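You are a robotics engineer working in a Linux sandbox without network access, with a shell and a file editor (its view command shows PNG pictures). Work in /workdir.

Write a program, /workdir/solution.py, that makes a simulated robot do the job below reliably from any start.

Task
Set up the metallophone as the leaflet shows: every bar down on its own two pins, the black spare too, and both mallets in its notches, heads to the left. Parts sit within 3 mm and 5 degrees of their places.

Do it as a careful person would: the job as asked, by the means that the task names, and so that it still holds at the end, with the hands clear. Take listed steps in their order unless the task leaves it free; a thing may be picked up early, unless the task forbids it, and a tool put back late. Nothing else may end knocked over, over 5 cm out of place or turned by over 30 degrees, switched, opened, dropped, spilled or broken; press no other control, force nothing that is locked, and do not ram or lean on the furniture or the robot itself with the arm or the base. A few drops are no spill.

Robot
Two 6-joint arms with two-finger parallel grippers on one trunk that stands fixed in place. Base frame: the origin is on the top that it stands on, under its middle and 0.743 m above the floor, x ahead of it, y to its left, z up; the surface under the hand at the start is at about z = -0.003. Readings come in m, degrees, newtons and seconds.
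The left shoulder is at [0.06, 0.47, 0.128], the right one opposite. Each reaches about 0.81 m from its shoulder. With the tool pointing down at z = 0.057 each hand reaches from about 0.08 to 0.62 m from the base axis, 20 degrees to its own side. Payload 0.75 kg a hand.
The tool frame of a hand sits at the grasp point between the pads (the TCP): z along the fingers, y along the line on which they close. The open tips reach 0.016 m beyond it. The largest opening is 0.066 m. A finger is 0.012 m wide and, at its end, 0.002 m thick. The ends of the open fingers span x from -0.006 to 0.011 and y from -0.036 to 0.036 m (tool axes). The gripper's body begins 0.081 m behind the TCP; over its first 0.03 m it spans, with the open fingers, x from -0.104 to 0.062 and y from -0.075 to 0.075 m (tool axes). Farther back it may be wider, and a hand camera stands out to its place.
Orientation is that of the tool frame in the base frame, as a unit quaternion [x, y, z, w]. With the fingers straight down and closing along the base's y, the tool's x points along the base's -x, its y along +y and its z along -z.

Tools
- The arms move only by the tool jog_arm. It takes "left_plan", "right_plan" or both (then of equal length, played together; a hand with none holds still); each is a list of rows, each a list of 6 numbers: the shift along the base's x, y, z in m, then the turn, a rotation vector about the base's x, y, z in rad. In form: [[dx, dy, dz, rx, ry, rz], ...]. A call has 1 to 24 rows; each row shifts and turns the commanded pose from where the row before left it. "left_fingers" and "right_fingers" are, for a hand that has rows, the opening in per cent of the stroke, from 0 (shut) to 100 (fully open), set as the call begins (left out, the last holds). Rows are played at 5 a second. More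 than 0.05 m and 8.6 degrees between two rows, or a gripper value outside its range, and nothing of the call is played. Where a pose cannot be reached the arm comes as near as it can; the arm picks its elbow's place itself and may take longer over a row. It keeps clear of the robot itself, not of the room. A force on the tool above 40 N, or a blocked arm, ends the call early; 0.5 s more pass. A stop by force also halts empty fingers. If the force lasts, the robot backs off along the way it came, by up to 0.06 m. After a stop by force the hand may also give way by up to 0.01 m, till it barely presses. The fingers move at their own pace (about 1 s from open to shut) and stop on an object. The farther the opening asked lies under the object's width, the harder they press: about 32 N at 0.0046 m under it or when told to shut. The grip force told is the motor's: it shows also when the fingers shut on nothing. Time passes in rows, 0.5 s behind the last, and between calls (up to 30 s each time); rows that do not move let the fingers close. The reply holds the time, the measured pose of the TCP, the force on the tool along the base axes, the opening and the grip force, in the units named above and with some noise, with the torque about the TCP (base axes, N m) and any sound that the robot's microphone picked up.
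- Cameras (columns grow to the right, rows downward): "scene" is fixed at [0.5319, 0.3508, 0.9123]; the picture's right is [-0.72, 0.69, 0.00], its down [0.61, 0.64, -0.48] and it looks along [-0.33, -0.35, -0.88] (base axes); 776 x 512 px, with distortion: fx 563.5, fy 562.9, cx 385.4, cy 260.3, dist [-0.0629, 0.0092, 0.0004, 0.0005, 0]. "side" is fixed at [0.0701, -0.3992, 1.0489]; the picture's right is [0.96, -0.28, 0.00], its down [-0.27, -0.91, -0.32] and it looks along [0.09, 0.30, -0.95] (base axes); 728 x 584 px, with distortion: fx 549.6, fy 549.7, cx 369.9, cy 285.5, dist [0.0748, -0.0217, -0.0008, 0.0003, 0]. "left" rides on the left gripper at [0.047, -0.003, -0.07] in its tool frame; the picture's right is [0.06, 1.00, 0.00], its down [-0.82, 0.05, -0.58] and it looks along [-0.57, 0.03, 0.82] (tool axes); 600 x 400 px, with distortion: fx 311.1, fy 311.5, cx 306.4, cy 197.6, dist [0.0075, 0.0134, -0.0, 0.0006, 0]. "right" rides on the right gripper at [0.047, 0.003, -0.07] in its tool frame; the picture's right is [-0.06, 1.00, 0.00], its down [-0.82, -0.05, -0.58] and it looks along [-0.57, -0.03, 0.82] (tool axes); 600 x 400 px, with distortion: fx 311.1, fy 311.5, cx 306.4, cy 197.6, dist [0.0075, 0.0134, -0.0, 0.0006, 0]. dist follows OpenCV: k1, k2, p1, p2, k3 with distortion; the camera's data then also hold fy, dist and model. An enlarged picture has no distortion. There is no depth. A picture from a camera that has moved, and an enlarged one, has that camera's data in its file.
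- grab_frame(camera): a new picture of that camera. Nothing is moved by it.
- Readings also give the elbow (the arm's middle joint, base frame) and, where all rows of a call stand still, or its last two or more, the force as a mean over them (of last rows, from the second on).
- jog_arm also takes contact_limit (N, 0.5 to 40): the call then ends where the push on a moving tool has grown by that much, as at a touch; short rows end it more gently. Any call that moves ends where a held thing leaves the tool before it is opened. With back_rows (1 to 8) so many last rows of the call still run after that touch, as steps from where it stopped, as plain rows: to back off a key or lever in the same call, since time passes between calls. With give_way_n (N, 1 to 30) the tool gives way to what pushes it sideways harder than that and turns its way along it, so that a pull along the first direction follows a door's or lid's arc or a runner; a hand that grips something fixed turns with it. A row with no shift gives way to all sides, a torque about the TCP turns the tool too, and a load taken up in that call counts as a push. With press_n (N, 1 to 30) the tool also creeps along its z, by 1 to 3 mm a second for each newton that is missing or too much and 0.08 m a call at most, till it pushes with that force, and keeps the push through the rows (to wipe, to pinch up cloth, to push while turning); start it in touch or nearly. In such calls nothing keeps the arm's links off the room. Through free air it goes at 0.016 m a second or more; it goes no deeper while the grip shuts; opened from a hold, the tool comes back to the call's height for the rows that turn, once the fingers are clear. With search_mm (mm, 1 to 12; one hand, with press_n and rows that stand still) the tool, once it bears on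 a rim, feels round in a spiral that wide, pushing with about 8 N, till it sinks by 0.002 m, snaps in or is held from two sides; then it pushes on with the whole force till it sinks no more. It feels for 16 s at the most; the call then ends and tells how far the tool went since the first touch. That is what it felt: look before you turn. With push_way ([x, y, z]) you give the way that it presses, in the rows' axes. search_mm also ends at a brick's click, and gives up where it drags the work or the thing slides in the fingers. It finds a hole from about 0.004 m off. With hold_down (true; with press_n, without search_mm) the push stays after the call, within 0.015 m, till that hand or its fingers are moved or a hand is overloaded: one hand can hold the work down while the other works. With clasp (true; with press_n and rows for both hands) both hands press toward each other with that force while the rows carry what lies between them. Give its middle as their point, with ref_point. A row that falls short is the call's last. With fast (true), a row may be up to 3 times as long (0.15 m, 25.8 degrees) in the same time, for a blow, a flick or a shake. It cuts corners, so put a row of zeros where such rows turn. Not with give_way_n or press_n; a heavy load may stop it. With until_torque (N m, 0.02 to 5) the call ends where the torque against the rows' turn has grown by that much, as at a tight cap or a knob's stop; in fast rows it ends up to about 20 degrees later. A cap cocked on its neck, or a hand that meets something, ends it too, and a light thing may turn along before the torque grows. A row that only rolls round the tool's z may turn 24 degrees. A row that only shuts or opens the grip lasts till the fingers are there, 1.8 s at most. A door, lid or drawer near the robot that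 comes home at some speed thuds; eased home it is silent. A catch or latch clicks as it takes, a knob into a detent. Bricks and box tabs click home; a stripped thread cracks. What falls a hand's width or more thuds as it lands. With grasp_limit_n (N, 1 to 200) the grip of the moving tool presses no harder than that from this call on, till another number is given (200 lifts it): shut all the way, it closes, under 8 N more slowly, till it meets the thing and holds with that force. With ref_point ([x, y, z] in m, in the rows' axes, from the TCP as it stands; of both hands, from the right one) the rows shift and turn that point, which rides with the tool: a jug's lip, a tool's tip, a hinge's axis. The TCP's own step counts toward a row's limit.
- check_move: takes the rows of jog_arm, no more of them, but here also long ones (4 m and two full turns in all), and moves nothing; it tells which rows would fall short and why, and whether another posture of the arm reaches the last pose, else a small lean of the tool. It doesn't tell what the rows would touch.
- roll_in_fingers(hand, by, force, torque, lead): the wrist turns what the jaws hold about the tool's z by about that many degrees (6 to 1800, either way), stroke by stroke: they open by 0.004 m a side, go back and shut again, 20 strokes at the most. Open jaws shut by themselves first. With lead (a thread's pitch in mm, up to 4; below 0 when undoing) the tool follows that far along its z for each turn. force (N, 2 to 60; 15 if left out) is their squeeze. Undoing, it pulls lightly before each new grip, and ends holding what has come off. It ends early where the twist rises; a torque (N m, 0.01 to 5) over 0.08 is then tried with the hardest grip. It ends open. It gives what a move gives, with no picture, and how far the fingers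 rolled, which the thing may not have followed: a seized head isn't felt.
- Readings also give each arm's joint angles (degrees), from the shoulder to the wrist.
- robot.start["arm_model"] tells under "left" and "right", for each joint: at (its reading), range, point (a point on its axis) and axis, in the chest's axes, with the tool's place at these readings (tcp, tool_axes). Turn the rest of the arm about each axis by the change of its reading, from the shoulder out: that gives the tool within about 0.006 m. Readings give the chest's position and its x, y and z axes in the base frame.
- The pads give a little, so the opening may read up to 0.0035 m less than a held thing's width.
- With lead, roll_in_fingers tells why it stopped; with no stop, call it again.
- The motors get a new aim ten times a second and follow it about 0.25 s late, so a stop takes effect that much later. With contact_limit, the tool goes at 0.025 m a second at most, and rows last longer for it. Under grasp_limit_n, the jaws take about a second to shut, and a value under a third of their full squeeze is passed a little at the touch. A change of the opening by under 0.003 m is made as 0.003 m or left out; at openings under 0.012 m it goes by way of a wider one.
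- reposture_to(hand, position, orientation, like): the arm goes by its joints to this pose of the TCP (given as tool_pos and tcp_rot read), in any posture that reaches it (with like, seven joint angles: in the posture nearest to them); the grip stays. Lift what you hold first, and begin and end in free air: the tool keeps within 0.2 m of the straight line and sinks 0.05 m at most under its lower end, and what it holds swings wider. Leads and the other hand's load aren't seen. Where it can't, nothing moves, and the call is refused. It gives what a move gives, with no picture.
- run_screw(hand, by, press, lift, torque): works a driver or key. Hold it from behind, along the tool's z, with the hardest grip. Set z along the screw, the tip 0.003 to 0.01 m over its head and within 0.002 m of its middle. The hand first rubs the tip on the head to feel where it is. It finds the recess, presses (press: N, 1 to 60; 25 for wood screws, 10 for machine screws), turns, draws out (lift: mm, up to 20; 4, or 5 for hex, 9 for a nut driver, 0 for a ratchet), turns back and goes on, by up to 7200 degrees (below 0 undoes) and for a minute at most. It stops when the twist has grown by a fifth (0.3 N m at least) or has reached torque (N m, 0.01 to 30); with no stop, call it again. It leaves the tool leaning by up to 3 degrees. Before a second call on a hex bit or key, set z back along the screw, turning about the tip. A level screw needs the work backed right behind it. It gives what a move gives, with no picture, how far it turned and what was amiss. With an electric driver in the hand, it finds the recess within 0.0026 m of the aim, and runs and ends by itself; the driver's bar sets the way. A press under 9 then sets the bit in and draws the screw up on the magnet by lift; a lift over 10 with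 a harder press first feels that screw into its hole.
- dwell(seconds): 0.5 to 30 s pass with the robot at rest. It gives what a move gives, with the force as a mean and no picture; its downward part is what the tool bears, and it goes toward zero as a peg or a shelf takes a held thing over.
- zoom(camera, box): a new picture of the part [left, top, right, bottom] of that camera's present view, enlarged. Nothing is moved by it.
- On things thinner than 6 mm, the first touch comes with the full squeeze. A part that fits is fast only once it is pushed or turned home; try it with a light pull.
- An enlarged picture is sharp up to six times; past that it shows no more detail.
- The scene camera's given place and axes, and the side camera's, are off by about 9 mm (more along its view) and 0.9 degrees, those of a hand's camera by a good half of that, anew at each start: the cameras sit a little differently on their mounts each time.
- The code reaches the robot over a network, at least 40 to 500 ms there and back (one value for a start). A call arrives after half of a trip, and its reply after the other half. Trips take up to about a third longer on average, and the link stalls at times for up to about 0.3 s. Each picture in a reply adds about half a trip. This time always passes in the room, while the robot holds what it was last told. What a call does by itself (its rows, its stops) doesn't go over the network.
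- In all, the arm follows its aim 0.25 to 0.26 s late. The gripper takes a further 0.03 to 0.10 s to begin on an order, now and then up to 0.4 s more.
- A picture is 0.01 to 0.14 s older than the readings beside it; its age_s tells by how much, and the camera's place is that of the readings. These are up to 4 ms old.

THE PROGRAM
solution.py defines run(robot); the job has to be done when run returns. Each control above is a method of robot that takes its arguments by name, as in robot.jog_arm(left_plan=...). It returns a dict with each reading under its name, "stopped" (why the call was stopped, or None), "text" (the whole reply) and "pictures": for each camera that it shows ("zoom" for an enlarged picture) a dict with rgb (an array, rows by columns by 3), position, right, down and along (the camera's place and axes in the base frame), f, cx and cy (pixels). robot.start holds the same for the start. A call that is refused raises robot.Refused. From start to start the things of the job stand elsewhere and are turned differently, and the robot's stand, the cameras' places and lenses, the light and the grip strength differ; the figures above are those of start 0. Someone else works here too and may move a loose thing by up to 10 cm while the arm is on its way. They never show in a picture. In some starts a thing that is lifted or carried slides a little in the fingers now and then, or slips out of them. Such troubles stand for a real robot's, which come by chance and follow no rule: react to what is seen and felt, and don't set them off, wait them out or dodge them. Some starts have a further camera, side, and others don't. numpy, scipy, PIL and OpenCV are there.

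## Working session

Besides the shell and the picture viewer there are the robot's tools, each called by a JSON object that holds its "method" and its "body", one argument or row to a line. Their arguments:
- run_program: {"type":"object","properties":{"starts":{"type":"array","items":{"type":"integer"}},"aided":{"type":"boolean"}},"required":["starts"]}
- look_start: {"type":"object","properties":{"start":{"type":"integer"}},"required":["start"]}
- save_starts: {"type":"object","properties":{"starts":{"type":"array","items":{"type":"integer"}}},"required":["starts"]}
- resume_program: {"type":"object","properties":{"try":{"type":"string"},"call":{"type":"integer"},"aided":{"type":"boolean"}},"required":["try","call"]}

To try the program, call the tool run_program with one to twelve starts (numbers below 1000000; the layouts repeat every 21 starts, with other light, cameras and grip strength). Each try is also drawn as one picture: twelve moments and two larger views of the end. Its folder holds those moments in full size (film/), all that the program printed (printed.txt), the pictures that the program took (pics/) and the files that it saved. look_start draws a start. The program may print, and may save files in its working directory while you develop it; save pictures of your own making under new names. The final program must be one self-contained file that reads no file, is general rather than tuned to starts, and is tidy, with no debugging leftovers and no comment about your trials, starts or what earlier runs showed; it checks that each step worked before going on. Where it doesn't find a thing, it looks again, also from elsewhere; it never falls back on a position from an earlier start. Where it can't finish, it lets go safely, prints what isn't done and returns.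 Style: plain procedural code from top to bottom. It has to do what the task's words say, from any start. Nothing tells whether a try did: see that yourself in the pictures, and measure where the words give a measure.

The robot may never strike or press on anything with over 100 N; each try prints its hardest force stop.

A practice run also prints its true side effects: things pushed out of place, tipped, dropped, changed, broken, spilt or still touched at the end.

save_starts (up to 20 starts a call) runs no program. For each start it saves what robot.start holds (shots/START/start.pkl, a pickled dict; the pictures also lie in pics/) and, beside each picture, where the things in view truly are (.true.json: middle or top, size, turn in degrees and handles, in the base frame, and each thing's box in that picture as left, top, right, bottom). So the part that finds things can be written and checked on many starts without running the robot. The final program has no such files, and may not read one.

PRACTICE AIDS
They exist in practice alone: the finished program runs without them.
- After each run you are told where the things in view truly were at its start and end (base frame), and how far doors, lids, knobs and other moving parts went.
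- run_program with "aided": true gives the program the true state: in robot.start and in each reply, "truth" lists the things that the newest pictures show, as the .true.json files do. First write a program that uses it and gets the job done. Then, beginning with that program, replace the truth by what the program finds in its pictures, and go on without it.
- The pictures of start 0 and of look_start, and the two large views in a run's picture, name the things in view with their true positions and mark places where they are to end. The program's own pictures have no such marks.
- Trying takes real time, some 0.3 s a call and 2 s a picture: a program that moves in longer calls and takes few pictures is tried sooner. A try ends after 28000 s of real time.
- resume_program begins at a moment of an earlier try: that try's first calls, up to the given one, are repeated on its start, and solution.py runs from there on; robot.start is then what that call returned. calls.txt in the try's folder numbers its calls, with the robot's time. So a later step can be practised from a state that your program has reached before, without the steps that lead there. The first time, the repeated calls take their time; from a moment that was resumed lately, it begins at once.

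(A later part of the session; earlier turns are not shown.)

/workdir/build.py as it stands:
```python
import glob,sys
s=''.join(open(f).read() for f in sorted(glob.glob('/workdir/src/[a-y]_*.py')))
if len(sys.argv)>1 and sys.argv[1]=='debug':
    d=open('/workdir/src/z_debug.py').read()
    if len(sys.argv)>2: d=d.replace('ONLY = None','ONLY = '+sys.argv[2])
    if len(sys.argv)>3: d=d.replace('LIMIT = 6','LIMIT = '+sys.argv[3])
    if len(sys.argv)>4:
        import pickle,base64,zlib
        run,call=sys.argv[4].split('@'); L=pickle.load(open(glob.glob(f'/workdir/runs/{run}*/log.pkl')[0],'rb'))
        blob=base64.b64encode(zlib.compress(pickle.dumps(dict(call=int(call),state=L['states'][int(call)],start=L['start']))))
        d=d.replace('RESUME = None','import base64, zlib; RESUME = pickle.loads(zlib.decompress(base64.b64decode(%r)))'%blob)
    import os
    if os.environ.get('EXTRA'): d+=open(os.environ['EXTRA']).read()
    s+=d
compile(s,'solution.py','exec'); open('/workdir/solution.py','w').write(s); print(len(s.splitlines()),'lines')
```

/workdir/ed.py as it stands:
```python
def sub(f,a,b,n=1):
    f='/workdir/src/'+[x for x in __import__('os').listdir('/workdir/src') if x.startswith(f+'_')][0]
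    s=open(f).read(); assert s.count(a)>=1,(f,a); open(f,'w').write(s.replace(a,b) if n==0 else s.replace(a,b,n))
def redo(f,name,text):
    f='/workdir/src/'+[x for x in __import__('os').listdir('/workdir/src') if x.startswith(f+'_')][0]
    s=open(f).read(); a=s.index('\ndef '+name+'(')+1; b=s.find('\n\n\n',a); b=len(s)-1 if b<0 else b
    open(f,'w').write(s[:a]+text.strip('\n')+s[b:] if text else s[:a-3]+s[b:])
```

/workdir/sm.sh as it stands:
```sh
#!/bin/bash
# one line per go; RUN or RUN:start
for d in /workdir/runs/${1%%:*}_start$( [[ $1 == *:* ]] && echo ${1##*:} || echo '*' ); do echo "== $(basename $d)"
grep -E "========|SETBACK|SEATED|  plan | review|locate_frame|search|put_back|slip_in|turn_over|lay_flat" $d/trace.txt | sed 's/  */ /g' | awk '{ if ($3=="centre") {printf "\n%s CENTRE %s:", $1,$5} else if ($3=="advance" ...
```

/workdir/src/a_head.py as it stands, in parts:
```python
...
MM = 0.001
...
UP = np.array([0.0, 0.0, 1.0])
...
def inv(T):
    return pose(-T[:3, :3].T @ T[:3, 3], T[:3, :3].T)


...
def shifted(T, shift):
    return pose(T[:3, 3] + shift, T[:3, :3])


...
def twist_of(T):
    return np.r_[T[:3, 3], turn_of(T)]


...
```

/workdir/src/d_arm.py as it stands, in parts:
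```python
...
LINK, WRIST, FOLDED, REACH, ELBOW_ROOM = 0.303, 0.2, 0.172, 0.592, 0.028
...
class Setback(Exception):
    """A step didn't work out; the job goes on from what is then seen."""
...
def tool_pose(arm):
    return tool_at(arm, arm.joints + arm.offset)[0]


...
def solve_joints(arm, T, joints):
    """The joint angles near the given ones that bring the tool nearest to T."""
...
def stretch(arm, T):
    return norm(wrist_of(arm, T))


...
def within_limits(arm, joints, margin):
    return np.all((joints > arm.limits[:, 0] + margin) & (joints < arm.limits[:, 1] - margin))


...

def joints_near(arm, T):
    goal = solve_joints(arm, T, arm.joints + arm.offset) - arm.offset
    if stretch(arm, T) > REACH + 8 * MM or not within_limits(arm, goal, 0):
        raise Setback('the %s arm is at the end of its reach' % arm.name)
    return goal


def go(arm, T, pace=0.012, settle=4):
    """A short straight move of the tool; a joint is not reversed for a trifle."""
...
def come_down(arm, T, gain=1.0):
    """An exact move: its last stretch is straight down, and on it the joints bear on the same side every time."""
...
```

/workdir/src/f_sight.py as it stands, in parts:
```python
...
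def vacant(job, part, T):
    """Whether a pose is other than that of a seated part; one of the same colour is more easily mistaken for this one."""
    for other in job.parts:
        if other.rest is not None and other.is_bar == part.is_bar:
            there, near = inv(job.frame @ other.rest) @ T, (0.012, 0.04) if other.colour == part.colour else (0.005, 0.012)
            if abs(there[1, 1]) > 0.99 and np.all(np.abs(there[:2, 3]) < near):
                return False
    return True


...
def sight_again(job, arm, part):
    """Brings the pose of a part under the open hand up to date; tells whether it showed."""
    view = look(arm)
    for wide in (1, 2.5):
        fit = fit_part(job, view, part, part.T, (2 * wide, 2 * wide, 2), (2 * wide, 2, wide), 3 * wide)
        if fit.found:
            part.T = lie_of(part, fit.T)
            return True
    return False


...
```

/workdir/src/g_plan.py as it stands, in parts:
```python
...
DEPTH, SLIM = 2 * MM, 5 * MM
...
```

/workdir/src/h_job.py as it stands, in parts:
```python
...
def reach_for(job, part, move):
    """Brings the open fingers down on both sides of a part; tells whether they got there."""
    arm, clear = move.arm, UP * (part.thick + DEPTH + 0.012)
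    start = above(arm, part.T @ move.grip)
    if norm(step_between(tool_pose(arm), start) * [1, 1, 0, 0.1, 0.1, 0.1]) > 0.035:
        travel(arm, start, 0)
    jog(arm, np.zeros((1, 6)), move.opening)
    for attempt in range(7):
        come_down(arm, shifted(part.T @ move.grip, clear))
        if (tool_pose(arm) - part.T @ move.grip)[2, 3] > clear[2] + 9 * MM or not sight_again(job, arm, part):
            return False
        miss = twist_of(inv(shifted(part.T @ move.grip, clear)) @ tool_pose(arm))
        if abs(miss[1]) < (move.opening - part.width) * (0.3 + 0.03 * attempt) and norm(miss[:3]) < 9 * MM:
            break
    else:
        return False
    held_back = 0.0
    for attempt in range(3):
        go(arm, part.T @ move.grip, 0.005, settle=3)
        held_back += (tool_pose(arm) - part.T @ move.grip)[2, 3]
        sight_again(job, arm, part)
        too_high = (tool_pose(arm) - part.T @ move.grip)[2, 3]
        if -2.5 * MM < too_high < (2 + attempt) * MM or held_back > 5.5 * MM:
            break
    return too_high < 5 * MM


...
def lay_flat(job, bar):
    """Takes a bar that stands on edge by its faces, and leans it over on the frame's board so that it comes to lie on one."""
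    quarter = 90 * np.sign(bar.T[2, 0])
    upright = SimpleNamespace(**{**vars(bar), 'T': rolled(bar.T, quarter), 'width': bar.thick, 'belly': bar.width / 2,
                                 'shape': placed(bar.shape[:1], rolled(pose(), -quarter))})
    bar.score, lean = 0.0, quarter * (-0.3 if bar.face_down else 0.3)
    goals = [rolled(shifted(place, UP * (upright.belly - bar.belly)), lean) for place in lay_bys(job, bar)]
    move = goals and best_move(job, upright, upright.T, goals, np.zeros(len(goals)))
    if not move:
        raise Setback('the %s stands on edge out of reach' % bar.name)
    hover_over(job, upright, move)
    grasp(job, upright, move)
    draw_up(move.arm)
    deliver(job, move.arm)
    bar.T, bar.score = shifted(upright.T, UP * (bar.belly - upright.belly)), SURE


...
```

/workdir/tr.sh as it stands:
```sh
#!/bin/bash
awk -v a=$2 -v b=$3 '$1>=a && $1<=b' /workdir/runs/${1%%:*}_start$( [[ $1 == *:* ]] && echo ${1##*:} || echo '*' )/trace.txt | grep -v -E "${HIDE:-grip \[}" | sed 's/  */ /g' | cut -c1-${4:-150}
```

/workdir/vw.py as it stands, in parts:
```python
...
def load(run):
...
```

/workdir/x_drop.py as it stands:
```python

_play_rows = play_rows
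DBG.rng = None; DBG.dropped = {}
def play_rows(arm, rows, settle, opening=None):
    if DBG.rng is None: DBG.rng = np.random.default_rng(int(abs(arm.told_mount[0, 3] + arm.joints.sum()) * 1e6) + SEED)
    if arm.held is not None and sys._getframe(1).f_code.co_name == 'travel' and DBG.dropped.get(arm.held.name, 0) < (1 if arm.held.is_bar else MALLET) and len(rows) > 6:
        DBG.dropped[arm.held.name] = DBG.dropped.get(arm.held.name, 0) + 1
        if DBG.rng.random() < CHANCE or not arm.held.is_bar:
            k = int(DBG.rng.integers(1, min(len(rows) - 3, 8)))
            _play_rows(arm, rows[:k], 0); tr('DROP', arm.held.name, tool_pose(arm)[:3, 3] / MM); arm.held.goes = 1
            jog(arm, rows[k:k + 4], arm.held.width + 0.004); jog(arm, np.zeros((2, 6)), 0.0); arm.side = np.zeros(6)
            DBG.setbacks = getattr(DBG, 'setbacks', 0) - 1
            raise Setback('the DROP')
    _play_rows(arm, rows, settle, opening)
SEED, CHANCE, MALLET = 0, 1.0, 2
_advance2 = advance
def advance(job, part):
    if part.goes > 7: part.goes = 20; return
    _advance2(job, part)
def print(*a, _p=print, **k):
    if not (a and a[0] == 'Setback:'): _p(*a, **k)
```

{"method": "resume_program", "body": {
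  "try": "029_start24",
  "call": 141
}}

```text
start 24: the program ran to its end; ended at 674 s after 111 calls; force stops 0; side effects: none; picture: runs/030_start24/film.png
truly, at the start (base frame, m): metallophone frame middle [0.244, 0.012, 0.02], turned 91.0 degrees; long red bar middle [0.415, 0.34, 0.01], turned 12.0 degrees; long orange bar middle [0.273, -0.321, 0.01], turned 3.0 degrees; long yellow bar middle [0.547, 0.369, 0.01], turned 12.0 degrees; long green bar middle [0.453, -0.313, 0.01], turned 3.0 degrees; long teal bar middle [0.327, 0.321, 0.01], turned 12.0 degrees; long blue bar middle [0.363, -0.317, 0.01], turned 3.0 degrees; long purple bar middle [0.591, 0.379, 0.01], turned 12.0 degrees; short red bar middle [0.408, -0.315, 0.01], turned 3.0 degrees; short orange bar middle [0.459, 0.35, 0.01], turned 12.0 degrees; short yellow bar middle [0.228, -0.323, 0.01], turned 3.0 degrees; short green bar middle [0.498, -0.311, 0.01], turned 3.0 degrees; short teal bar middle [0.371, 0.33, 0.01], turned 12.0 degrees; short blue bar middle [0.345, -0.406, -0.003], turned 17.0 degrees; spare black bar middle [0.503, 0.359, 0.01], turned 12.0 degrees; ball mallet middle [0.482, 0.081, 0.013], turned -93.0 degrees
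truly, at the end (base frame, m): metallophone frame middle [0.244, 0.012, 0.02], turned 91.0 degrees; long red bar middle [0.218, -0.151, 0.038], turned 91.0 degrees; long orange bar middle [0.219, -0.124, 0.038], turned 91.0 degrees; long yellow bar middle [0.547, 0.369, 0.01], turned 12.0 degrees; long green bar middle [0.453, -0.313, 0.01], turned 3.0 degrees; long teal bar middle [0.327, 0.321, 0.01], turned 12.0 degrees; long blue bar middle [0.363, -0.317, 0.01], turned 3.0 degrees; long purple bar middle [0.591, 0.379, 0.01], turned 12.0 degrees; short red bar middle [0.408, -0.315, 0.01], turned 3.0 degrees; short orange bar middle [0.459, 0.35, 0.01], turned 12.0 degrees; short yellow bar middle [0.228, -0.323, 0.01], turned 3.0 degrees; short green bar middle [0.498, -0.311, 0.01], turned 3.0 degrees; short teal bar middle [0.371, 0.33, 0.01], turned 12.0 degrees; short blue bar middle [0.345, -0.406, -0.003], turned 17.0 degrees; spare black bar middle [0.137, 0.124, 0.018], turned 1.0 degrees; ball mallet middle [0.482, 0.081, 0.013], turned -93.0 degrees
Setback: the long orange bar is not where it was seen
Setback: the long orange bar is not where it was seen
Not done: long yellow bar, long green bar, long teal bar, long blue bar, long purple bar, short red bar, short orange bar, short yellow bar, short green bar, short teal bar, short blue bar, first mallet, second mallet
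setbacks 2 calls 252 pics 36 robot time 670 real 584
```

```bash
cd /workdir; ./sm.sh 030; HIDE="spot|grip \[|fit#|worth|misfit" ./tr.sh 030 141 225 130 | head -90
```

```text
== 030_start24

141 long orange: R- [144 long orange bar is not where it was seen]
144 long orange: search R+ R+ [153 long orange bar is not where it was seen]
153 long orange: search R+ lay_flat
180 long orange: R+> lay_flat
224 long orange: R+ R+ inT OK review locate_frame
 141 0.0 advance ======== long orange bar
 141 0.0 plan right cost 2.7 way -1 place -18 open 40 lean 0 seat
 141 0.0 inspect
 143 356.9 travel r [ 288.7 -203.7 104. ] left [1.7 0.1 0.2] [-0.3 -0.1 0.2] w 65.5
 144 356.9 SETBACK the long orange bar is not where it was seen
 144 356.9 advance ======== long orange bar
 144 356.9 search
 146 367.0 travel r [ 327.8 -437. 220. ] left [-1.4 1.6 2. ] [-0. -0.2 0.7] w 65.5
 148 367.0 plan right cost 2.7 way 1 place 18 open 40 lean 0 seat
 148 367.0 inspect
 150 388.4 travel r [ 294.2 -270.4 104. ] left [-0.7 -0.7 -0.7] [-0.1 0.1 0. ] w 65.5
 151 388.4 seat? long orange bar False [-37.1 83.9 5.4 -35.2 -98.8 4.4]
 151 388.4 at [ 231.9 -146.7 50.4] yaw -88.1 tilt -0.6 roll -0 
 151 388.4 plan right cost 7.9 way 1 place 18 open 40 lean 10 seat
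 151 388.4 inspect
 152 395.7 travel r [ 261.5 -145.8 111.8] left [ 0.3 -0.6 -1.7] [-0.2 0.2 0.2] w 65.5
 153 395.7 SETBACK the long orange bar is not where it was seen
 153 395.7 advance ======== long orange bar
 153 395.7 search
 155 410.8 travel r [ 327.8 -437. 220. ] left [-4.1 -0.7 -2.7] [-0.1 0.9 0.6] w 65.5
 157 410.8 plan right cost 2.7 way 1 place 18 open 40 lean 0 seat
 157 410.8 inspect
 158 428.7 travel r [ 259.4 -227.4 104. ] left [-2.5 -1.5 -3.5] [-0.6 0.5 0. ] w 65.5
 159 428.7 at [ 279.3 -249.2 14. ] yaw 34.4 tilt -6.0 roll 96 
 159 428.7 lay_flat
 160 438.9 travel r [ 263.2 -225.7 104.2] left [-0.2 0.9 0. ] [ 0.1 0.2 -0. ] w 65.5
 161 438.9 grasp
 163 444.8 down r [ 269.9 -235.6 41.6] left [ 1.2 1.9 -0.1] [ 0.1 -0.1 0. ] w 25.5
 164 444.8 tip [ 1.3 16.4 11.9] True
 165 448.4 go r [ 269.6 -235.2 23.9] left [0.1 0.9 2. ] [ 0.1 -0.3 -0.2] w 25.5
 166 448.4 tip [ 1.1 17.2 -8.9] True
 167 451.7 go r [ 268.6 -232.9 29.1] left [-1. -2.2 -0.1] [0. 0.3 0.2] w 25.5
 168 451.7 tip [-1.2 15.6 -7.5] True
 170 456.2 go r [ 267.8 -234.6 50.5] left [-0.7 -1. -2.2] [-0.1 0.1 -0.3] w 4.6
 171 458.1 go r [ 267.1 -235.7 117.2] left [-0.7 -0.3 0.9] [-0.4 0.2 -0. ] w 4.6
 171 458.1 deliver
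 173 468.3 travel r [351.1 -8.4 106.8] left [-0.3 -0.7 -3.9] [-0.7 0.7 0.2] w 4.2
 174 468.3 lay_down
 175 472.9 go r [351.1 -8.4 62.2] left [ 1. 3. -2.5] [0. 0. 0.8] w 4.2
 177 477.4 go r [351.1 -8.4 34.6] left [1.3 0.1 0.8] [ 0.1 -0.1 -0.1] w 4.2
 177 477.4 let_go
 179 481.6 go r [351.3 -8.1 56.2] left [-0.5 -1.2 0.9] [-0.2 -0.1 -0.1] w 17.1
 180 483.0 go r [350.8 -9.3 103. ] left [-0.4 1.4 -0.5] [0.2 0. 0.4] w 17.1
 180 483.0 advance ======== long orange bar
 180 483.0 plan right cost 0.7 way 1 place 18 open 40 lean 0 RELAY
 180 483.0 inspect
 181 486.4 travel r [365.4 -17.1 104.1] left [ 2.1 -2.3 -2.3] [-0.2 0.2 -0.3] w 66.1
 182 486.4 at [346.4 9.1 20.7] yaw -140.9 tilt 1.3 roll 85 
 182 486.4 lay_flat
 184 505.4 travel r [ 327.8 -437. 220. ] left [-0.4 -1. 1.3] [-0.7 0.2 -0.1] w 66.1
 185 510.1 travel l [329.6 31.2 104. ] left [ 0.9 -1.6 1.5] [-0.3 -0.1 1.2] w 65.8
 186 510.1 grasp
 188 516.8 down l [337.2 21.9 50.8] left [ 0.3 -0.5 0.9] [-0.2 -0. 0.1] w 25.5
 189 516.8 tip [ 1.5 -18. 15.2] True
 190 520.6 go l [338. 21.1 32.3] left [-2.5 1.8 -3. ] [ 0.3 0.1 -0.1] w 25.5
 191 520.6 tip [ 1.9 -22.3 -8.6] True
 192 523.9 go l [339.8 20.4 33.9] left [ 2.3 -0.1 1.2] [-0.3 -0.1 0.1] w 25.5
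 193 523.9 tip [ -1.6 -18.7 -2.4] True
 195 529.0 go l [342.1 20. 56.2] left [ 0.1 1. -1.1] [0.3 0.1 0.1] w 4.2
 196 530.7 go l [342.2 21. 113.8] left [-0.1 -0.6 -0.1] [-0.2 -0. -0.3] w 4.2
 196 530.7 deliver
 198 537.6 travel l [324. 160.2 110.9] left [ 1. -1.4 2.3] [ 0.8 0.1 -0.1] w 4.2
 199 537.6 lay_down
 200 542.2 go l [324. 160.2 63.2] left [-0.4 1.9 0.4] [ 0.3 -0.3 0.3] w 4.2
 202 546.3 go l [324. 160.2 34.4] left [-1. 1. -0.7] [-0.2 -0.1 -0.1] w 4.2
 202 546.3 let_go
 204 550.5 go l [322.6 161. 54.7] left [ 1. -1.7 -0.2] [0.5 0.4 0.2] w 17.1
 205 552.2 go l [323.7 159.3 102.2] left [-0.2 -0.1 -1. ] [-0.1 -0.1 0. ] w 17.1
 205 552.2 advance ======== long orange bar
 205 552.2 plan left cost 1.0 way -1 place -18 open 40 lean 0 RELAY
 205 552.2 inspect
 206 555.6 travel l [310.4 156.8 104. ] left [-0.9 0.2 4. ] [ 0. -0.5 -0. ] w 66.1
 207 555.6 seat? long orange bar False [ 245.7 -37.5 -31.8 314.9 -188.4 -32.6]
 207 555.6 at [333.8 170.9 13.3] yaw -40.0 tilt -0.5 roll -0 
 207 555.6 plan left cost 7.1 way -1 place -18 open 40 lean 0 RELAY
 207 555.6 grasp
 209 569.8 down l [323.9 159.1 44. ] left [-1.2 -1.8 3.1] [-0.3 -0.3 0.3] w 39.9
 210 569.8 tip [ -0.4 -20.8 17.3] True
 211 573.7 go l [324.8 158.7 25.5] left [0.3 1.3 1.3] [-0.3 -0.2 0.2] w 39.9
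 212 573.7 tip [ -0.5 -17.2 -2.8] True
 214 578.8 go l [324.6 160.4 47.8] left [ 0.6 -0. -2.4] [ 0.4 0.4 -0.5] w 18.9
 215 580.5 go l [325.2 160.4 104. ] left [-0.8 1.4 -0.7] [-0.1 0.1 -0.1] w 18.9
 215 580.5 deliver
 217 589.1 travel l [304.1 30.5 104. ] left [ 0.7 0.3 -0.2] [ 0.5 0.7 -0.2] w 18.9
 218 589.1 lay_down
 219 593.7 go l [304.1 30.5 57.4] left [ 0.8 -4.3 -0.6] [-0.3 0.3 0.1] w 18.9
 221 598.5 go l [304.1 30.5 26.6] left [-0.3 -0.3 0.1] [-0.2 0. -0.2] w 18.9
 221 598.5 let_go
 223 603.1 go l [304. 30.1 47.8] left [-0.2 1.4 -1.7] [ 0.6 0.1 -0.1] w 31.8
 224 604.8 go l [303.8 31.5 104. ] left [-0.6 0.6 0.4] [ 0.1 -0.1 -0.1] w 31.8
```

```bash
cd /workdir; cat > e9.py <<'EOF'
from ed import *
sub('h',"goals, np.zeros(len(goals)))","goals, np.zeros(len(goals)), bar.grips[-1] * lean >= 0)")
sub('f',"(0.005, 0.012)","(0.011, 0.012)")
EOF
python3 e9.py; grep -E "^ *47[0-4] .*(====|DROP)" runs/026_start34/trace.txt; python3 build.py debug [10] 8 026_start34@474
```

```text
 472 1092.4    DROP short yellow bar [ 324.7 -150.2  105.6]
 474 1095.2    SETBACK the DROP
 474 1095.2  advance ======== short yellow bar
2047 lines
```

{"method": "resume_program", "body": {
  "try": "026_start34",
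  "call": 474
}}

```text
start 34: the program ran to its end; ended at 1150 s after 17 calls; force stops 0; side effects: bar is still touched; picture: runs/031_start34/film.png
truly, at the start (base frame, m): metallophone frame middle [0.279, -0.034, 0.022], turned -75.0 degrees; long red bar middle [0.19, 0.283, 0.012], turned 11.0 degrees; long orange bar middle [0.338, -0.372, 0.012], turned 25.0 degrees; long yellow bar middle [0.322, 0.31, 0.012], turned 11.0 degrees; long green bar middle [0.501, -0.296, 0.012], turned 25.0 degrees; long teal bar middle [0.102, 0.265, 0.012], turned 11.0 degrees; long blue bar middle [0.419, -0.334, 0.012], turned 25.0 degrees; long purple bar middle [0.366, 0.319, 0.012], turned 11.0 degrees; short red bar middle [0.46, -0.315, 0.012], turned 25.0 degrees; short orange bar middle [0.234, 0.292, 0.012], turned 11.0 degrees; short yellow bar middle [0.297, -0.392, 0.012], turned 25.0 degrees; short green bar middle [0.541, -0.277, 0.012], turned 25.0 degrees; short teal bar middle [0.146, 0.274, 0.012], turned 11.0 degrees; short blue bar middle [0.424, -0.431, -0.001], turned -135.0 degrees; spare black bar middle [0.278, 0.301, 0.012], turned 11.0 degrees; ball mallet middle [0.44, -0.021, 0.014], turned -78.0 degrees
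truly, at the end (base frame, m): metallophone frame middle [0.278, -0.034, 0.022], turned -75.0 degrees; long red bar middle [0.264, 0.13, 0.04], turned 106.0 degrees; long orange bar middle [0.27, 0.105, 0.04], turned -75.0 degrees; long yellow bar middle [0.277, 0.079, 0.04], turned -75.0 degrees; long green bar middle [0.284, 0.052, 0.04], turned -75.0 degrees; long teal bar middle [0.29, 0.026, 0.04], turned -75.0 degrees; long blue bar middle [0.298, 0.001, 0.04], turned -75.0 degrees; long purple bar middle [0.305, -0.026, 0.04], turned -75.0 degrees; short red bar middle [0.311, -0.053, 0.04], turned 104.0 degrees; short orange bar middle [0.318, -0.08, 0.04], turned -75.0 degrees; short yellow bar middle [0.314, -0.153, 0.046], turned -121.0 degrees; short green bar middle [0.541, -0.277, 0.012], turned 25.0 degrees; short teal bar middle [0.145, 0.276, 0.012], turned 11.0 degrees; short blue bar middle [0.424, -0.431, -0.001], turned -135.0 degrees; spare black bar middle [0.409, -0.116, 0.02], turned -166.0 degrees; ball mallet middle [0.44, -0.021, 0.014], turned -78.0 degrees
Setback: the short yellow bar is not where it was seen
Setback: the fingers did not get down beside the short yellow bar
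Setback: the right arm is at the end of its reach
Setback: the right arm is at the end of its reach
Setback: the right arm is at the end of its reach
Setback: the right arm is at the end of its reach
Setback: the right arm is at the end of its reach
Setback: the right arm is at the end of its reach
cut short by the setback limit
setbacks 9 calls 491 pics 7 robot time 1150 real 927
```

```bash
cd /workdir; HIDE="spot|grip \[|fit#|worth|misfit" ./tr.sh 031 474 600 130 | head -40; ls runs/031*/pics | head -20; grep -n "fit#" runs/031*/trace.txt | tail -5 | sed 's/  */ /g'
```

```text
 474 0.0 advance ======== short yellow bar
 474 0.0 plan right cost 3.0 way 1 place 12 open 28 lean 0 seat
 474 0.0 inspect
 475 1098.7 travel r [ 345.6 -129.3 104. ] left [-0.1 0.8 -4.2] [-0.4 0.3 0.7] w 66.1
 476 1098.7 SETBACK the short yellow bar is not where it was seen
 476 1098.7 advance ======== short yellow bar
 476 1098.7 search
 478 1110.1 travel r [ 327.9 -437.2 220. ] left [-4.2 0.4 -2.4] [0.1 0.6 0.7] w 66.1
 479 1110.1 plan right cost 8.3 way 1 place 18 open 28 lean 0 seat
 479 1110.1 inspect
 481 1120.3 travel r [ 352.3 -156.9 104. ] left [ 1. 0.8 -4.2] [-0.2 0. 0. ] w 66.1
 482 1120.3 seat? short yellow bar False [ 21.5 -15.5 8.6 60.6 -29.5 3.7]
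 482 1120.3 at [ 319. -150.1 51.6] yaw -114.1 tilt -4.5 roll 53 
 482 1120.3 lay_flat
 483 1136.1 travel r [ 347.5 -155.3 108.7] left [-0.2 1. -4.7] [-0.3 0.2 0.1] w 66.1
 484 1136.1 grasp
 486 1142.8 down r [ 336.6 -150.4 78.6] left [ 0. 2.1 -3.9] [-0.1 0.2 0. ] w 18.5
 487 1142.8 tip [ 6.8 13.9 5.2] True
 488 1147.0 down r [ 339.1 -149.9 80.3] left [-0.5 -0.4 -0.8] [ 0.1 -0.2 0.1] w 18.5
 489 1147.0 tip [13.4 15.6 7.3] True
 490 1150.1 go r [ 340.1 -149.7 61. ] left [ 0.9 2. 11.9] [ 0.6 -0.9 0.3] w 17.6
 491 1150.1 tip [ 7.5 19. 5.4] True
 491 1150.1 SETBACK the fingers did not get down beside the short yellow bar
 491 1150.1 advance ======== short yellow bar
 491 1150.1 search
 491 1150.1 SETBACK the right arm is at the end of its reach
 491 1150.1 advance ======== short yellow bar
 491 1150.1 search
 491 1150.1 SETBACK the right arm is at the end of its reach
 491 1150.1 advance ======== short yellow bar
 491 1150.1 search
 491 1150.1 SETBACK the right arm is at the end of its reach
 491 1150.1 advance ======== short yellow bar
 491 1150.1 search
 491 1150.1 SETBACK the right arm is at the end of its reach
 491 1150.1 advance ======== short yellow bar
 491 1150.1 search
 491 1150.1 SETBACK the right arm is at the end of its reach
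 491 1150.1 advance ======== short yellow bar
 491 1150.1 search
534_right.json
534_right.png
537_side.json
537_side.png
540_right.json
540_right.png
543_right.json
543_right.png
546_right.json
546_right.png
548_right.json
548_right.png
550_right.json
550_right.png
101: 484 1136.1 fit#32 frame sup 0.37 n 96 off 1.5 [ 0.9 0. -0.2] [-0.2 -0.3 0.6] 
102: 484 1136.1 fit#33 frame sup 0.44 n 144 off 1.5 [-0. 0.7 -0.8] [-0.6 0.1 -0.1] 
105: 487 1142.8 fit#34 yellow sup 0.97 n 117 off 4.0 [1.6 2.1 2.3] [ 0.9 -7.5 0.7] 1.0
108: 489 1147.0 fit#35 yellow sup 0.97 n 105 off 2.0 [ 0.3 1.1 -0. ] [ 0.9 -3.7 0.3] 1.0
111: 491 1150.1 fit#36 yellow sup 0.90 n 122 off 1.1 [-0.2 -1.6 -0. ] [-1.3 -1. -0. ] 0.9
```

```bash
cd /workdir; python3 - <<'EOF'
import pickle,cv2,numpy as np
L=pickle.load(open('runs/031_start34/log.pkl','rb')); print(L['moves'][-1][2]['right_joint angles'], L['start']['arm_model']['right']['range'])
ims=[cv2.imread('runs/031_start34/pics/%d_right.png'%n) for n in (534,540,543,550)]
cv2.imwrite('m0.png',np.vstack([np.hstack(ims[:2]),np.hstack(ims[2:])]))
print([t for c,T in pickle.load(open('runs/026_start34/log.pkl','rb'))['truth'] if 474<c<484 for t in T if t['name']=='short yellow bar'][-1])
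EOF
```

```text
[53.4, 52.9, 0.0, 48.4, -11.7, 125.7, -105.2] [[-175.0, 175.0], [-104.0, 70.0], [0.0, 0.0], [2.0, 178.0], [-175.0, 175.0], [-105.0, 126.0], [-175.0, 175.0]]
{'name': 'short yellow bar', 'centre': [0.315, -0.151, 0.047], 'size': [0.02, 0.113, 0.005], 'yaw': -120.0, 'tilt': 53, 'foot_top_z': [0.033, 0.061]}
```

View /workdir/m0.png

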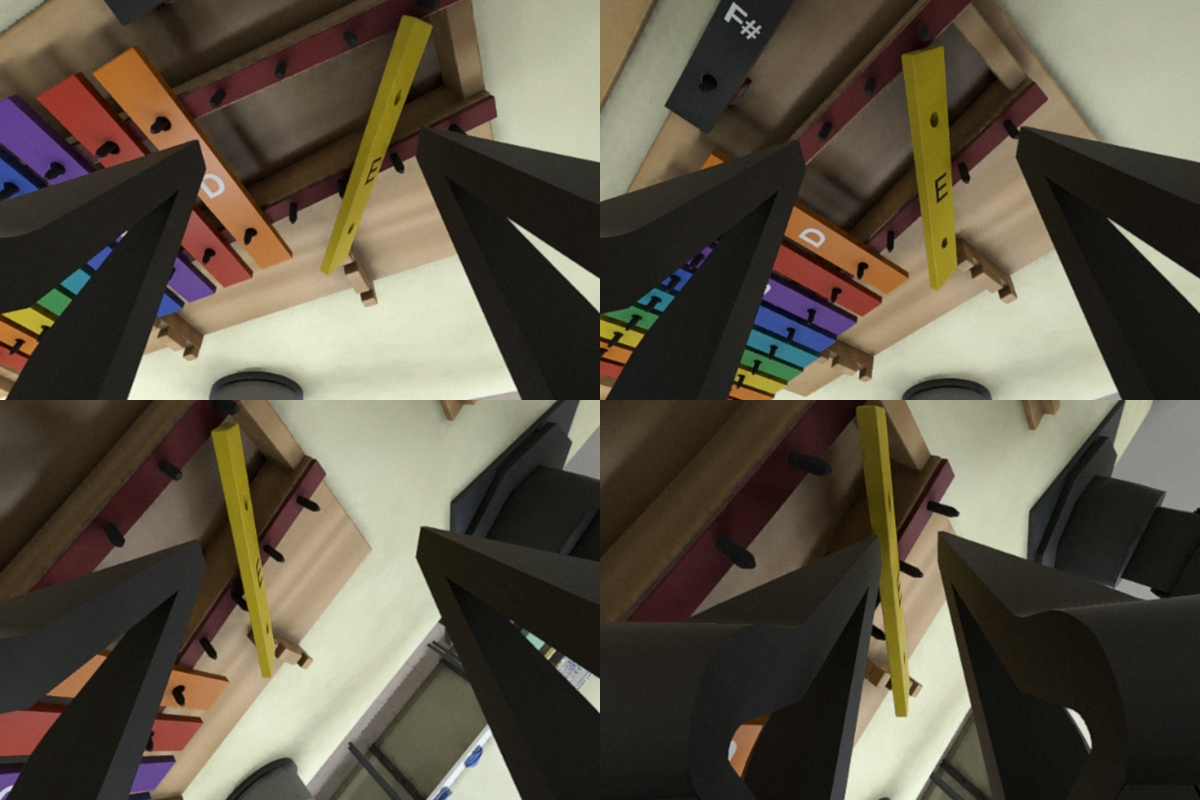

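```bash
cd /workdir; cat > e9.py <<'EOF'
from ed import *
redo('d','joints_near','''
def joints_near(arm, T):
    """The joint readings for a pose near the present one; on the way up they may stop short at their limits."""
    goal, rising = solve_joints(arm, T, arm.joints + arm.offset) - arm.offset, (T - tool_pose(arm))[2, 3] > 0.01
    if stretch(arm, T) > REACH + 8 * MM or not (rising or within_limits(arm, goal, 0)):
        raise Setback('the %s arm is at the end of its reach' % arm.name)
    return np.clip(goal, *arm.limits.T)
''')
sub('h',"    arm, clear = move.arm, UP * (part.thick + DEPTH + 0.012)\n","    arm, poised = move.arm, shifted(move.grip, UP * (part.thick + DEPTH + 0.012))\n")
sub('h','''        come_down(arm, shifted(part.T @ move.grip, clear))
        if (tool_pose(arm) - part.T @ move.grip)[2, 3] > clear[2] + 9 * MM or not sight_again(job, arm, part):
            return False
        miss = twist_of(inv(shifted(part.T @ move.grip, clear)) @ tool_pose(arm))
''','''        come_down(arm, part.T @ poised)
        if (tool_pose(arm) - part.T @ poised)[2, 3] > 9 * MM or not sight_again(job, arm, part):
            return False
        miss = twist_of(inv(part.T @ poised) @ tool_pose(arm))
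''')
sub('f',"(2 * wide, 2, wide), 3 * wide)","(2 * wide, 0.5 * wide ** 2, wide), 3 * wide)")
EOF
python3 e9.py; python3 build.py debug [10] 8 026_start34@474
```

```text
2048 lines
```

{"method": "resume_program", "body": {
  "try": "026_start34",
  "call": 474
}}

```text
start 34: the program ran to its end; ended at 1304 s after 67 calls; force stops 0; side effects: none; picture: runs/032_start34/film.png
truly, at the start (base frame, m): metallophone frame middle [0.279, -0.034, 0.022], turned -75.0 degrees; long red bar middle [0.19, 0.283, 0.012], turned 11.0 degrees; long orange bar middle [0.338, -0.372, 0.012], turned 25.0 degrees; long yellow bar middle [0.322, 0.31, 0.012], turned 11.0 degrees; long green bar middle [0.501, -0.296, 0.012], turned 25.0 degrees; long teal bar middle [0.102, 0.265, 0.012], turned 11.0 degrees; long blue bar middle [0.419, -0.334, 0.012], turned 25.0 degrees; long purple bar middle [0.366, 0.319, 0.012], turned 11.0 degrees; short red bar middle [0.46, -0.315, 0.012], turned 25.0 degrees; short orange bar middle [0.234, 0.292, 0.012], turned 11.0 degrees; short yellow bar middle [0.297, -0.392, 0.012], turned 25.0 degrees; short green bar middle [0.541, -0.277, 0.012], turned 25.0 degrees; short teal bar middle [0.146, 0.274, 0.012], turned 11.0 degrees; short blue bar middle [0.424, -0.431, -0.001], turned -135.0 degrees; spare black bar middle [0.278, 0.301, 0.012], turned 11.0 degrees; ball mallet middle [0.44, -0.021, 0.014], turned -78.0 degrees
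truly, at the end (base frame, m): metallophone frame middle [0.278, -0.034, 0.022], turned -75.0 degrees; long red bar middle [0.264, 0.13, 0.04], turned 106.0 degrees; long orange bar middle [0.27, 0.105, 0.04], turned -75.0 degrees; long yellow bar middle [0.277, 0.079, 0.04], turned -75.0 degrees; long green bar middle [0.284, 0.052, 0.04], turned -75.0 degrees; long teal bar middle [0.29, 0.026, 0.04], turned -75.0 degrees; long blue bar middle [0.298, 0.001, 0.04], turned -75.0 degrees; long purple bar middle [0.305, -0.026, 0.04], turned -75.0 degrees; short red bar middle [0.311, -0.053, 0.04], turned 104.0 degrees; short orange bar middle [0.318, -0.078, 0.04], turned -74.0 degrees; short yellow bar middle [0.326, -0.105, 0.04], turned -75.0 degrees; short green bar middle [0.541, -0.277, 0.012], turned 25.0 degrees; short teal bar middle [0.145, 0.276, 0.012], turned 11.0 degrees; short blue bar middle [0.424, -0.431, -0.001], turned -135.0 degrees; spare black bar middle [0.409, -0.116, 0.02], turned -166.0 degrees; ball mallet middle [0.44, -0.021, 0.014], turned -78.0 degrees
Setback: the short yellow bar is not where it was seen
Setback: the short yellow bar is not where it was seen
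Not done: short green bar, short teal bar, short blue bar, first mallet, second mallet
setbacks 2 calls 541 pics 22 robot time 1301 real 277
```

```bash
cd /workdir; cp -r src old/src_v9; sed -i 's/^SEED, CHANCE, MALLET = 0, 1.0, 2/SEED, CHANCE, MALLET = 1, 1.0, 1/; s/part.goes > 7/part.goes > 9/' x_drop.py; EXTRA=x_drop.py python3 build.py debug None 30
```

```text
2069 lines
```

{"method": "run_program", "body": {
  "starts": [5,7,13,15,19,20],
  "aided": true
}}

```text
start 5: the program ran to its end; ended at 3552 s after 1218 calls; force stops 4, the hardest at 40 N; side effects: none; picture: runs/033_start5/film.png
truly, at the start (base frame, m): metallophone frame middle [0.249, -0.121, 0.023], turned -106.0 degrees; long red bar middle [0.274, 0.247, 0.012], turned -23.0 degrees; long orange bar middle [0.325, -0.436, 0.012], turned -17.0 degrees; long yellow bar middle [0.398, 0.194, 0.012], turned -23.0 degrees; long green bar middle [0.497, -0.489, 0.012], turned -17.0 degrees; long teal bar middle [0.191, 0.282, 0.012], turned -23.0 degrees; long blue bar middle [0.411, -0.462, 0.012], turned -17.0 degrees; long purple bar middle [0.439, 0.177, 0.012], turned -23.0 degrees; short red bar middle [0.454, -0.475, 0.012], turned -17.0 degrees; short orange bar middle [0.315, 0.23, 0.012], turned -23.0 degrees; short yellow bar middle [0.282, -0.422, 0.012], turned -17.0 degrees; short green bar middle [0.54, -0.502, 0.012], turned -17.0 degrees; short teal bar middle [0.232, 0.265, 0.012], turned -23.0 degrees; short blue bar middle [0.368, -0.449, 0.012], turned -17.0 degrees; spare black bar middle [0.357, 0.212, 0.012], turned -23.0 degrees; ball mallet middle [0.45, -0.121, 0.015], turned -91.0 degrees
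truly, at the end (base frame, m): metallophone frame middle [0.249, -0.121, 0.023], turned -106.0 degrees; long red bar middle [0.321, 0.026, 0.04], turned -106.0 degrees; long orange bar middle [0.313, 0.002, 0.04], turned -106.0 degrees; long yellow bar middle [0.305, -0.025, 0.04], turned -106.0 degrees; long green bar middle [0.47, -0.44, 0.017], turned -28.0 degrees; long teal bar middle [0.29, -0.076, 0.04], turned -106.0 degrees; long blue bar middle [0.282, -0.102, 0.04], turned -106.0 degrees; long purple bar middle [0.274, -0.129, 0.04], turned -106.0 degrees; short red bar middle [0.454, -0.473, 0.012], turned -27.0 degrees; short orange bar middle [0.26, -0.18, 0.04], turned -106.0 degrees; short yellow bar middle [0.252, -0.205, 0.04], turned -106.0 degrees; short green bar middle [0.244, -0.232, 0.04], turned -107.0 degrees; short teal bar middle [0.238, -0.257, 0.04], turned -106.0 degrees; short blue bar middle [0.23, -0.284, 0.04], turned -106.0 degrees; spare black bar middle [0.316, -0.259, 0.02], turned 163.0 degrees; ball mallet middle [0.426, -0.13, 0.001], turned -93.0 degrees
cut short by the setback limit
setbacks 31 calls 1218 pics 435 robot time 3552 real 4453

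start 7: the program ran to its end; ended at 2755 s after 1099 calls; force stops 1, the hardest at 48 N; side effects: metallophone mallet is still touched; picture: runs/033_start7/film.png
truly, at the start (base frame, m): metallophone frame middle [0.255, -0.053, 0.019], turned -71.0 degrees; long red bar middle [0.195, 0.283, 0.009], turned 22.0 degrees; long orange bar middle [0.216, -0.366, 0.009], turned -16.0 degrees; long yellow bar middle [0.321, 0.332, 0.009], turned 22.0 degrees; long green bar middle [0.389, -0.417, 0.009], turned -16.0 degrees; long teal bar middle [0.112, 0.25, 0.009], turned 22.0 degrees; long blue bar middle [0.303, -0.391, 0.009], turned -16.0 degrees; long purple bar middle [0.363, 0.349, 0.009], turned 22.0 degrees; short red bar middle [0.346, -0.404, 0.009], turned -16.0 degrees; short orange bar middle [0.237, 0.299, 0.009], turned 22.0 degrees; short yellow bar middle [0.173, -0.353, 0.009], turned -16.0 degrees; short green bar middle [0.432, -0.429, 0.009], turned -16.0 degrees; short teal bar middle [0.154, 0.266, 0.009], turned 22.0 degrees; short blue bar middle [0.26, -0.401, 0.007], turned 151.0 degrees; spare black bar middle [0.279, 0.316, 0.009], turned 22.0 degrees; ball mallet middle [0.46, 0.014, 0.011], turned -90.0 degrees
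truly, at the end (base frame, m): metallophone frame middle [0.255, -0.053, 0.019], turned -71.0 degrees; long red bar middle [0.227, 0.11, 0.037], turned -71.0 degrees; long orange bar middle [0.238, 0.085, 0.037], turned -71.0 degrees; long yellow bar middle [0.246, 0.059, 0.037], turned -71.0 degrees; long green bar middle [0.255, 0.034, 0.037], turned -71.0 degrees; long teal bar middle [0.262, 0.008, 0.037], turned -71.0 degrees; long blue bar middle [0.272, -0.018, 0.037], turned -71.0 degrees; long purple bar middle [0.279, -0.044, 0.037], turned -72.0 degrees; short red bar middle [0.288, -0.07, 0.037], turned -71.0 degrees; short orange bar middle [0.297, -0.095, 0.037], turned -71.0 degrees; short yellow bar middle [0.306, -0.12, 0.037], turned -71.0 degrees; short green bar middle [0.315, -0.148, 0.037], turned -71.0 degrees; short teal bar middle [0.2, 0.211, -0.007], turned -67.0 degrees; short blue bar middle [0.331, -0.197, 0.037], turned -71.0 degrees; spare black bar middle [0.389, -0.125, 0.017], turned -161.0 degrees; ball mallet middle [0.439, 0.032, 0.011], turned -89.0 degrees
cut short by the setback limit
setbacks 31 calls 1099 pics 350 robot time 2755 real 3333

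start 13: the program ran to its end; ended at 2635 s after 1020 calls; force stops 0; side effects: none; picture: runs/033_start13/film.png
truly, at the start (base frame, m): metallophone frame middle [0.279, -0.034, 0.022], turned -75.0 degrees; long red bar middle [0.19, 0.283, 0.012], turned 11.0 degrees; long orange bar middle [0.338, -0.372, 0.012], turned 25.0 degrees; long yellow bar middle [0.322, 0.31, 0.012], turned 11.0 degrees; long green bar middle [0.501, -0.296, 0.012], turned 25.0 degrees; long teal bar middle [0.102, 0.265, 0.012], turned 11.0 degrees; long blue bar middle [0.419, -0.334, 0.012], turned 25.0 degrees; long purple bar middle [0.366, 0.319, 0.012], turned 11.0 degrees; short red bar middle [0.46, -0.315, 0.012], turned 25.0 degrees; short orange bar middle [0.234, 0.292, 0.012], turned 11.0 degrees; short yellow bar middle [0.297, -0.392, 0.012], turned 25.0 degrees; short green bar middle [0.541, -0.277, 0.012], turned 25.0 degrees; short teal bar middle [0.146, 0.274, 0.012], turned 11.0 degrees; short blue bar middle [0.424, -0.431, -0.001], turned -135.0 degrees; spare black bar middle [0.278, 0.301, 0.012], turned 11.0 degrees; ball mallet middle [0.44, -0.021, 0.014], turned -78.0 degrees
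truly, at the end (base frame, m): metallophone frame middle [0.279, -0.034, 0.022], turned -75.0 degrees; long red bar middle [0.263, 0.129, 0.04], turned -76.0 degrees; long orange bar middle [0.27, 0.103, 0.04], turned -75.0 degrees; long yellow bar middle [0.278, 0.078, 0.04], turned -75.0 degrees; long green bar middle [0.283, 0.052, 0.04], turned -75.0 degrees; long teal bar middle [0.29, 0.025, 0.04], turned -75.0 degrees; long blue bar middle [0.298, 0.0, 0.04], turned -75.0 degrees; long purple bar middle [0.305, -0.026, 0.04], turned -75.0 degrees; short red bar middle [0.31, -0.053, 0.04], turned -75.0 degrees; short orange bar middle [0.317, -0.079, 0.04], turned -75.0 degrees; short yellow bar middle [0.326, -0.105, 0.04], turned -75.0 degrees; short green bar middle [0.333, -0.131, 0.04], turned -75.0 degrees; short teal bar middle [0.339, -0.157, 0.04], turned -75.0 degrees; short blue bar middle [0.347, -0.183, 0.04], turned -75.0 degrees; spare black bar middle [0.407, -0.115, 0.02], turned -165.0 degrees; ball mallet middle [0.18, -0.063, 0.021], turned -75.0 degrees
The metallophone is set up.
setbacks 14 calls 1020 pics 308 robot time 2632 real 3257

start 15: the program ran to its end; ended at 2350 s after 923 calls; force stops 0; side effects: none; picture: runs/033_start15/film.png
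truly, at the start (base frame, m): metallophone frame middle [0.269, -0.062, 0.026], turned 97.0 degrees; long red bar middle [0.398, 0.305, 0.016], turned 10.0 degrees; long orange bar middle [0.398, -0.34, 0.016], turned 10.0 degrees; long yellow bar middle [0.531, 0.328, 0.016], turned 10.0 degrees; long green bar middle [0.576, -0.308, 0.016], turned 10.0 degrees; long teal bar middle [0.31, 0.29, 0.016], turned 10.0 degrees; long blue bar middle [0.487, -0.324, 0.016], turned 10.0 degrees; long purple bar middle [0.576, 0.335, 0.016], turned 10.0 degrees; short red bar middle [0.531, -0.316, 0.016], turned 10.0 degrees; short orange bar middle [0.443, 0.313, 0.016], turned 10.0 degrees; short yellow bar middle [0.354, -0.348, 0.016], turned 10.0 degrees; short green bar middle [0.62, -0.301, 0.016], turned 10.0 degrees; short teal bar middle [0.354, 0.298, 0.016], turned 10.0 degrees; short blue bar middle [0.443, -0.332, 0.016], turned 10.0 degrees; spare black bar middle [0.487, 0.32, 0.016], turned 10.0 degrees; ball mallet middle [0.486, -0.095, 0.019], turned -92.0 degrees
truly, at the end (base frame, m): metallophone frame middle [0.269, -0.063, 0.026], turned 97.0 degrees; long red bar middle [0.261, -0.228, 0.044], turned 96.0 degrees; long orange bar middle [0.258, -0.201, 0.044], turned 96.0 degrees; long yellow bar middle [0.254, -0.173, 0.044], turned 97.0 degrees; long green bar middle [0.251, -0.147, 0.044], turned 97.0 degrees; long teal bar middle [0.249, -0.121, 0.044], turned 96.0 degrees; long blue bar middle [0.246, -0.093, 0.044], turned 97.0 degrees; long purple bar middle [0.241, -0.067, 0.044], turned 96.0 degrees; short red bar middle [0.238, -0.04, 0.044], turned 96.0 degrees; short orange bar middle [0.235, -0.013, 0.044], turned 98.0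 degrees; short yellow bar middle [0.232, 0.014, 0.044], turned 96.0 degrees; short green bar middle [0.229, 0.04, 0.044], turned 97.0 degrees; short teal bar middle [0.227, 0.067, 0.044], turned 97.0 degrees; short blue bar middle [0.223, 0.095, 0.044], turned 97.0 degrees; spare black bar middle [0.152, 0.037, 0.024], turned 7.0 degrees; ball mallet middle [0.341, -0.054, 0.026], turned 96.0 degrees
The metallophone is set up.
setbacks 13 calls 923 pics 287 robot time 2346 real 2758

start 19: the program ran to its end; ended at 3281 s after 1239 calls; force stops 0; side effects: none; picture: runs/033_start19/film.png
truly, at the start (base frame, m): metallophone frame middle [0.228, -0.076, 0.021], turned -90.0 degrees; long red bar middle [0.18, 0.281, 0.01], turned -8.0 degrees; long orange bar middle [0.244, -0.457, 0.01], turned 24.0 degrees; long yellow bar middle [0.314, 0.263, 0.01], turned -8.0 degrees; long green bar middle [0.409, -0.384, 0.01], turned 24.0 degrees; long teal bar middle [0.091, 0.293, 0.01], turned -8.0 degrees; long blue bar middle [0.327, -0.421, 0.01], turned 24.0 degrees; long purple bar middle [0.358, 0.257, 0.01], turned -8.0 degrees; short red bar middle [0.368, -0.402, 0.01], turned 24.0 degrees; short orange bar middle [0.225, 0.275, 0.01], turned -8.0 degrees; short yellow bar middle [0.203, -0.476, 0.01], turned 24.0 degrees; short green bar middle [0.45, -0.366, 0.01], turned 24.0 degrees; short teal bar middle [0.135, 0.287, 0.01], turned -8.0 degrees; short blue bar middle [0.331, -0.521, -0.003], turned 13.0 degrees; spare black bar middle [0.269, 0.269, 0.01], turned -8.0 degrees; ball mallet middle [0.399, -0.111, 0.013], turned -83.0 degrees
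truly, at the end (base frame, m): metallophone frame middle [0.228, -0.076, 0.021], turned -90.0 degrees; long red bar middle [0.257, 0.087, 0.038], turned -90.0 degrees; long orange bar middle [0.256, 0.06, 0.038], turned -90.0 degrees; long yellow bar middle [0.256, 0.033, 0.038], turned -90.0 degrees; long green bar middle [0.255, 0.006, 0.038], turned -90.0 degrees; long teal bar middle [0.255, -0.021, 0.038], turned -90.0 degrees; long blue bar middle [0.255, -0.049, 0.038], turned -90.0 degrees; long purple bar middle [0.256, -0.076, 0.038], turned -91.0 degrees; short red bar middle [0.255, -0.102, 0.038], turned -90.0 degrees; short orange bar middle [0.255, -0.129, 0.038], turned -90.0 degrees; short yellow bar middle [0.255, -0.156, 0.038], turned -90.0 degrees; short green bar middle [0.256, -0.183, 0.038], turned -90.0 degrees; short teal bar middle [0.254, -0.21, 0.038], turned -90.0 degrees; short blue bar middle [0.255, -0.238, 0.038], turned -90.0 degrees; spare black bar middle [0.333, -0.187, 0.018], turned -180.0 degrees; ball mallet middle [0.155, -0.077, 0.02], turned -90.0 degrees
The metallophone is set up.
setbacks 20 calls 1239 pics 399 robot time 3278 real 3975

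start 20: the program ran to its end; ended at 3142 s after 1072 calls; force stops 0; side effects: none; picture: runs/033_start20/film.png
truly, at the start (base frame, m): metallophone frame middle [0.211, -0.027, 0.02], turned -75.0 degrees; long red bar middle [0.065, 0.263, 0.01], turned 27.0 degrees; long orange bar middle [0.315, -0.32, 0.01], turned 7.0 degrees; long yellow bar middle [0.185, 0.326, 0.01], turned 27.0 degrees; long green bar middle [0.494, -0.298, 0.01], turned 7.0 degrees; long teal bar middle [-0.014, 0.222, 0.01], turned 27.0 degrees; long blue bar middle [0.405, -0.309, 0.01], turned 7.0 degrees; long purple bar middle [0.225, 0.346, 0.01], turned 27.0 degrees; short red bar middle [0.449, -0.304, 0.01], turned 7.0 degrees; short orange bar middle [0.105, 0.284, 0.01], turned 27.0 degrees; short yellow bar middle [0.271, -0.325, 0.01], turned 7.0 degrees; short green bar middle [0.539, -0.293, 0.01], turned 7.0 degrees; short teal bar middle [0.025, 0.243, 0.01], turned 27.0 degrees; short blue bar middle [0.36, -0.314, 0.01], turned 7.0 degrees; spare black bar middle [0.145, 0.305, 0.01], turned 27.0 degrees; ball mallet middle [0.352, 0.112, 0.013], turned -75.0 degrees
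truly, at the end (base frame, m): metallophone frame middle [0.211, -0.027, 0.02], turned -75.0 degrees; long red bar middle [0.196, 0.137, 0.038], turned -75.0 degrees; long orange bar middle [0.202, 0.11, 0.038], turned -75.0 degrees; long yellow bar middle [0.21, 0.085, 0.038], turned -75.0 degrees; long green bar middle [0.215, 0.058, 0.038], turned -76.0 degrees; long teal bar middle [0.224, 0.031, 0.038], turned -75.0 degrees; long blue bar middle [0.231, 0.005, 0.038], turned -75.0 degrees; long purple bar middle [0.238, -0.019, 0.038], turned -75.0 degrees; short red bar middle [0.243, -0.046, 0.038], turned -75.0 degrees; short orange bar middle [0.252, -0.072, 0.038], turned -74.0 degrees; short yellow bar middle [0.259, -0.098, 0.038], turned -75.0 degrees; short green bar middle [0.266, -0.124, 0.038], turned -76.0 degrees; short teal bar middle [0.272, -0.15, 0.038], turned -75.0 degrees; short blue bar middle [0.28, -0.178, 0.038], turned -75.0 degrees; spare black bar middle [0.341, -0.108, 0.018], turned -167.0 degrees; ball mallet middle [0.111, -0.055, 0.02], turned -75.0 degrees
The metallophone is set up.
setbacks 15 calls 1072 pics 320 robot time 3138 real 3566
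```

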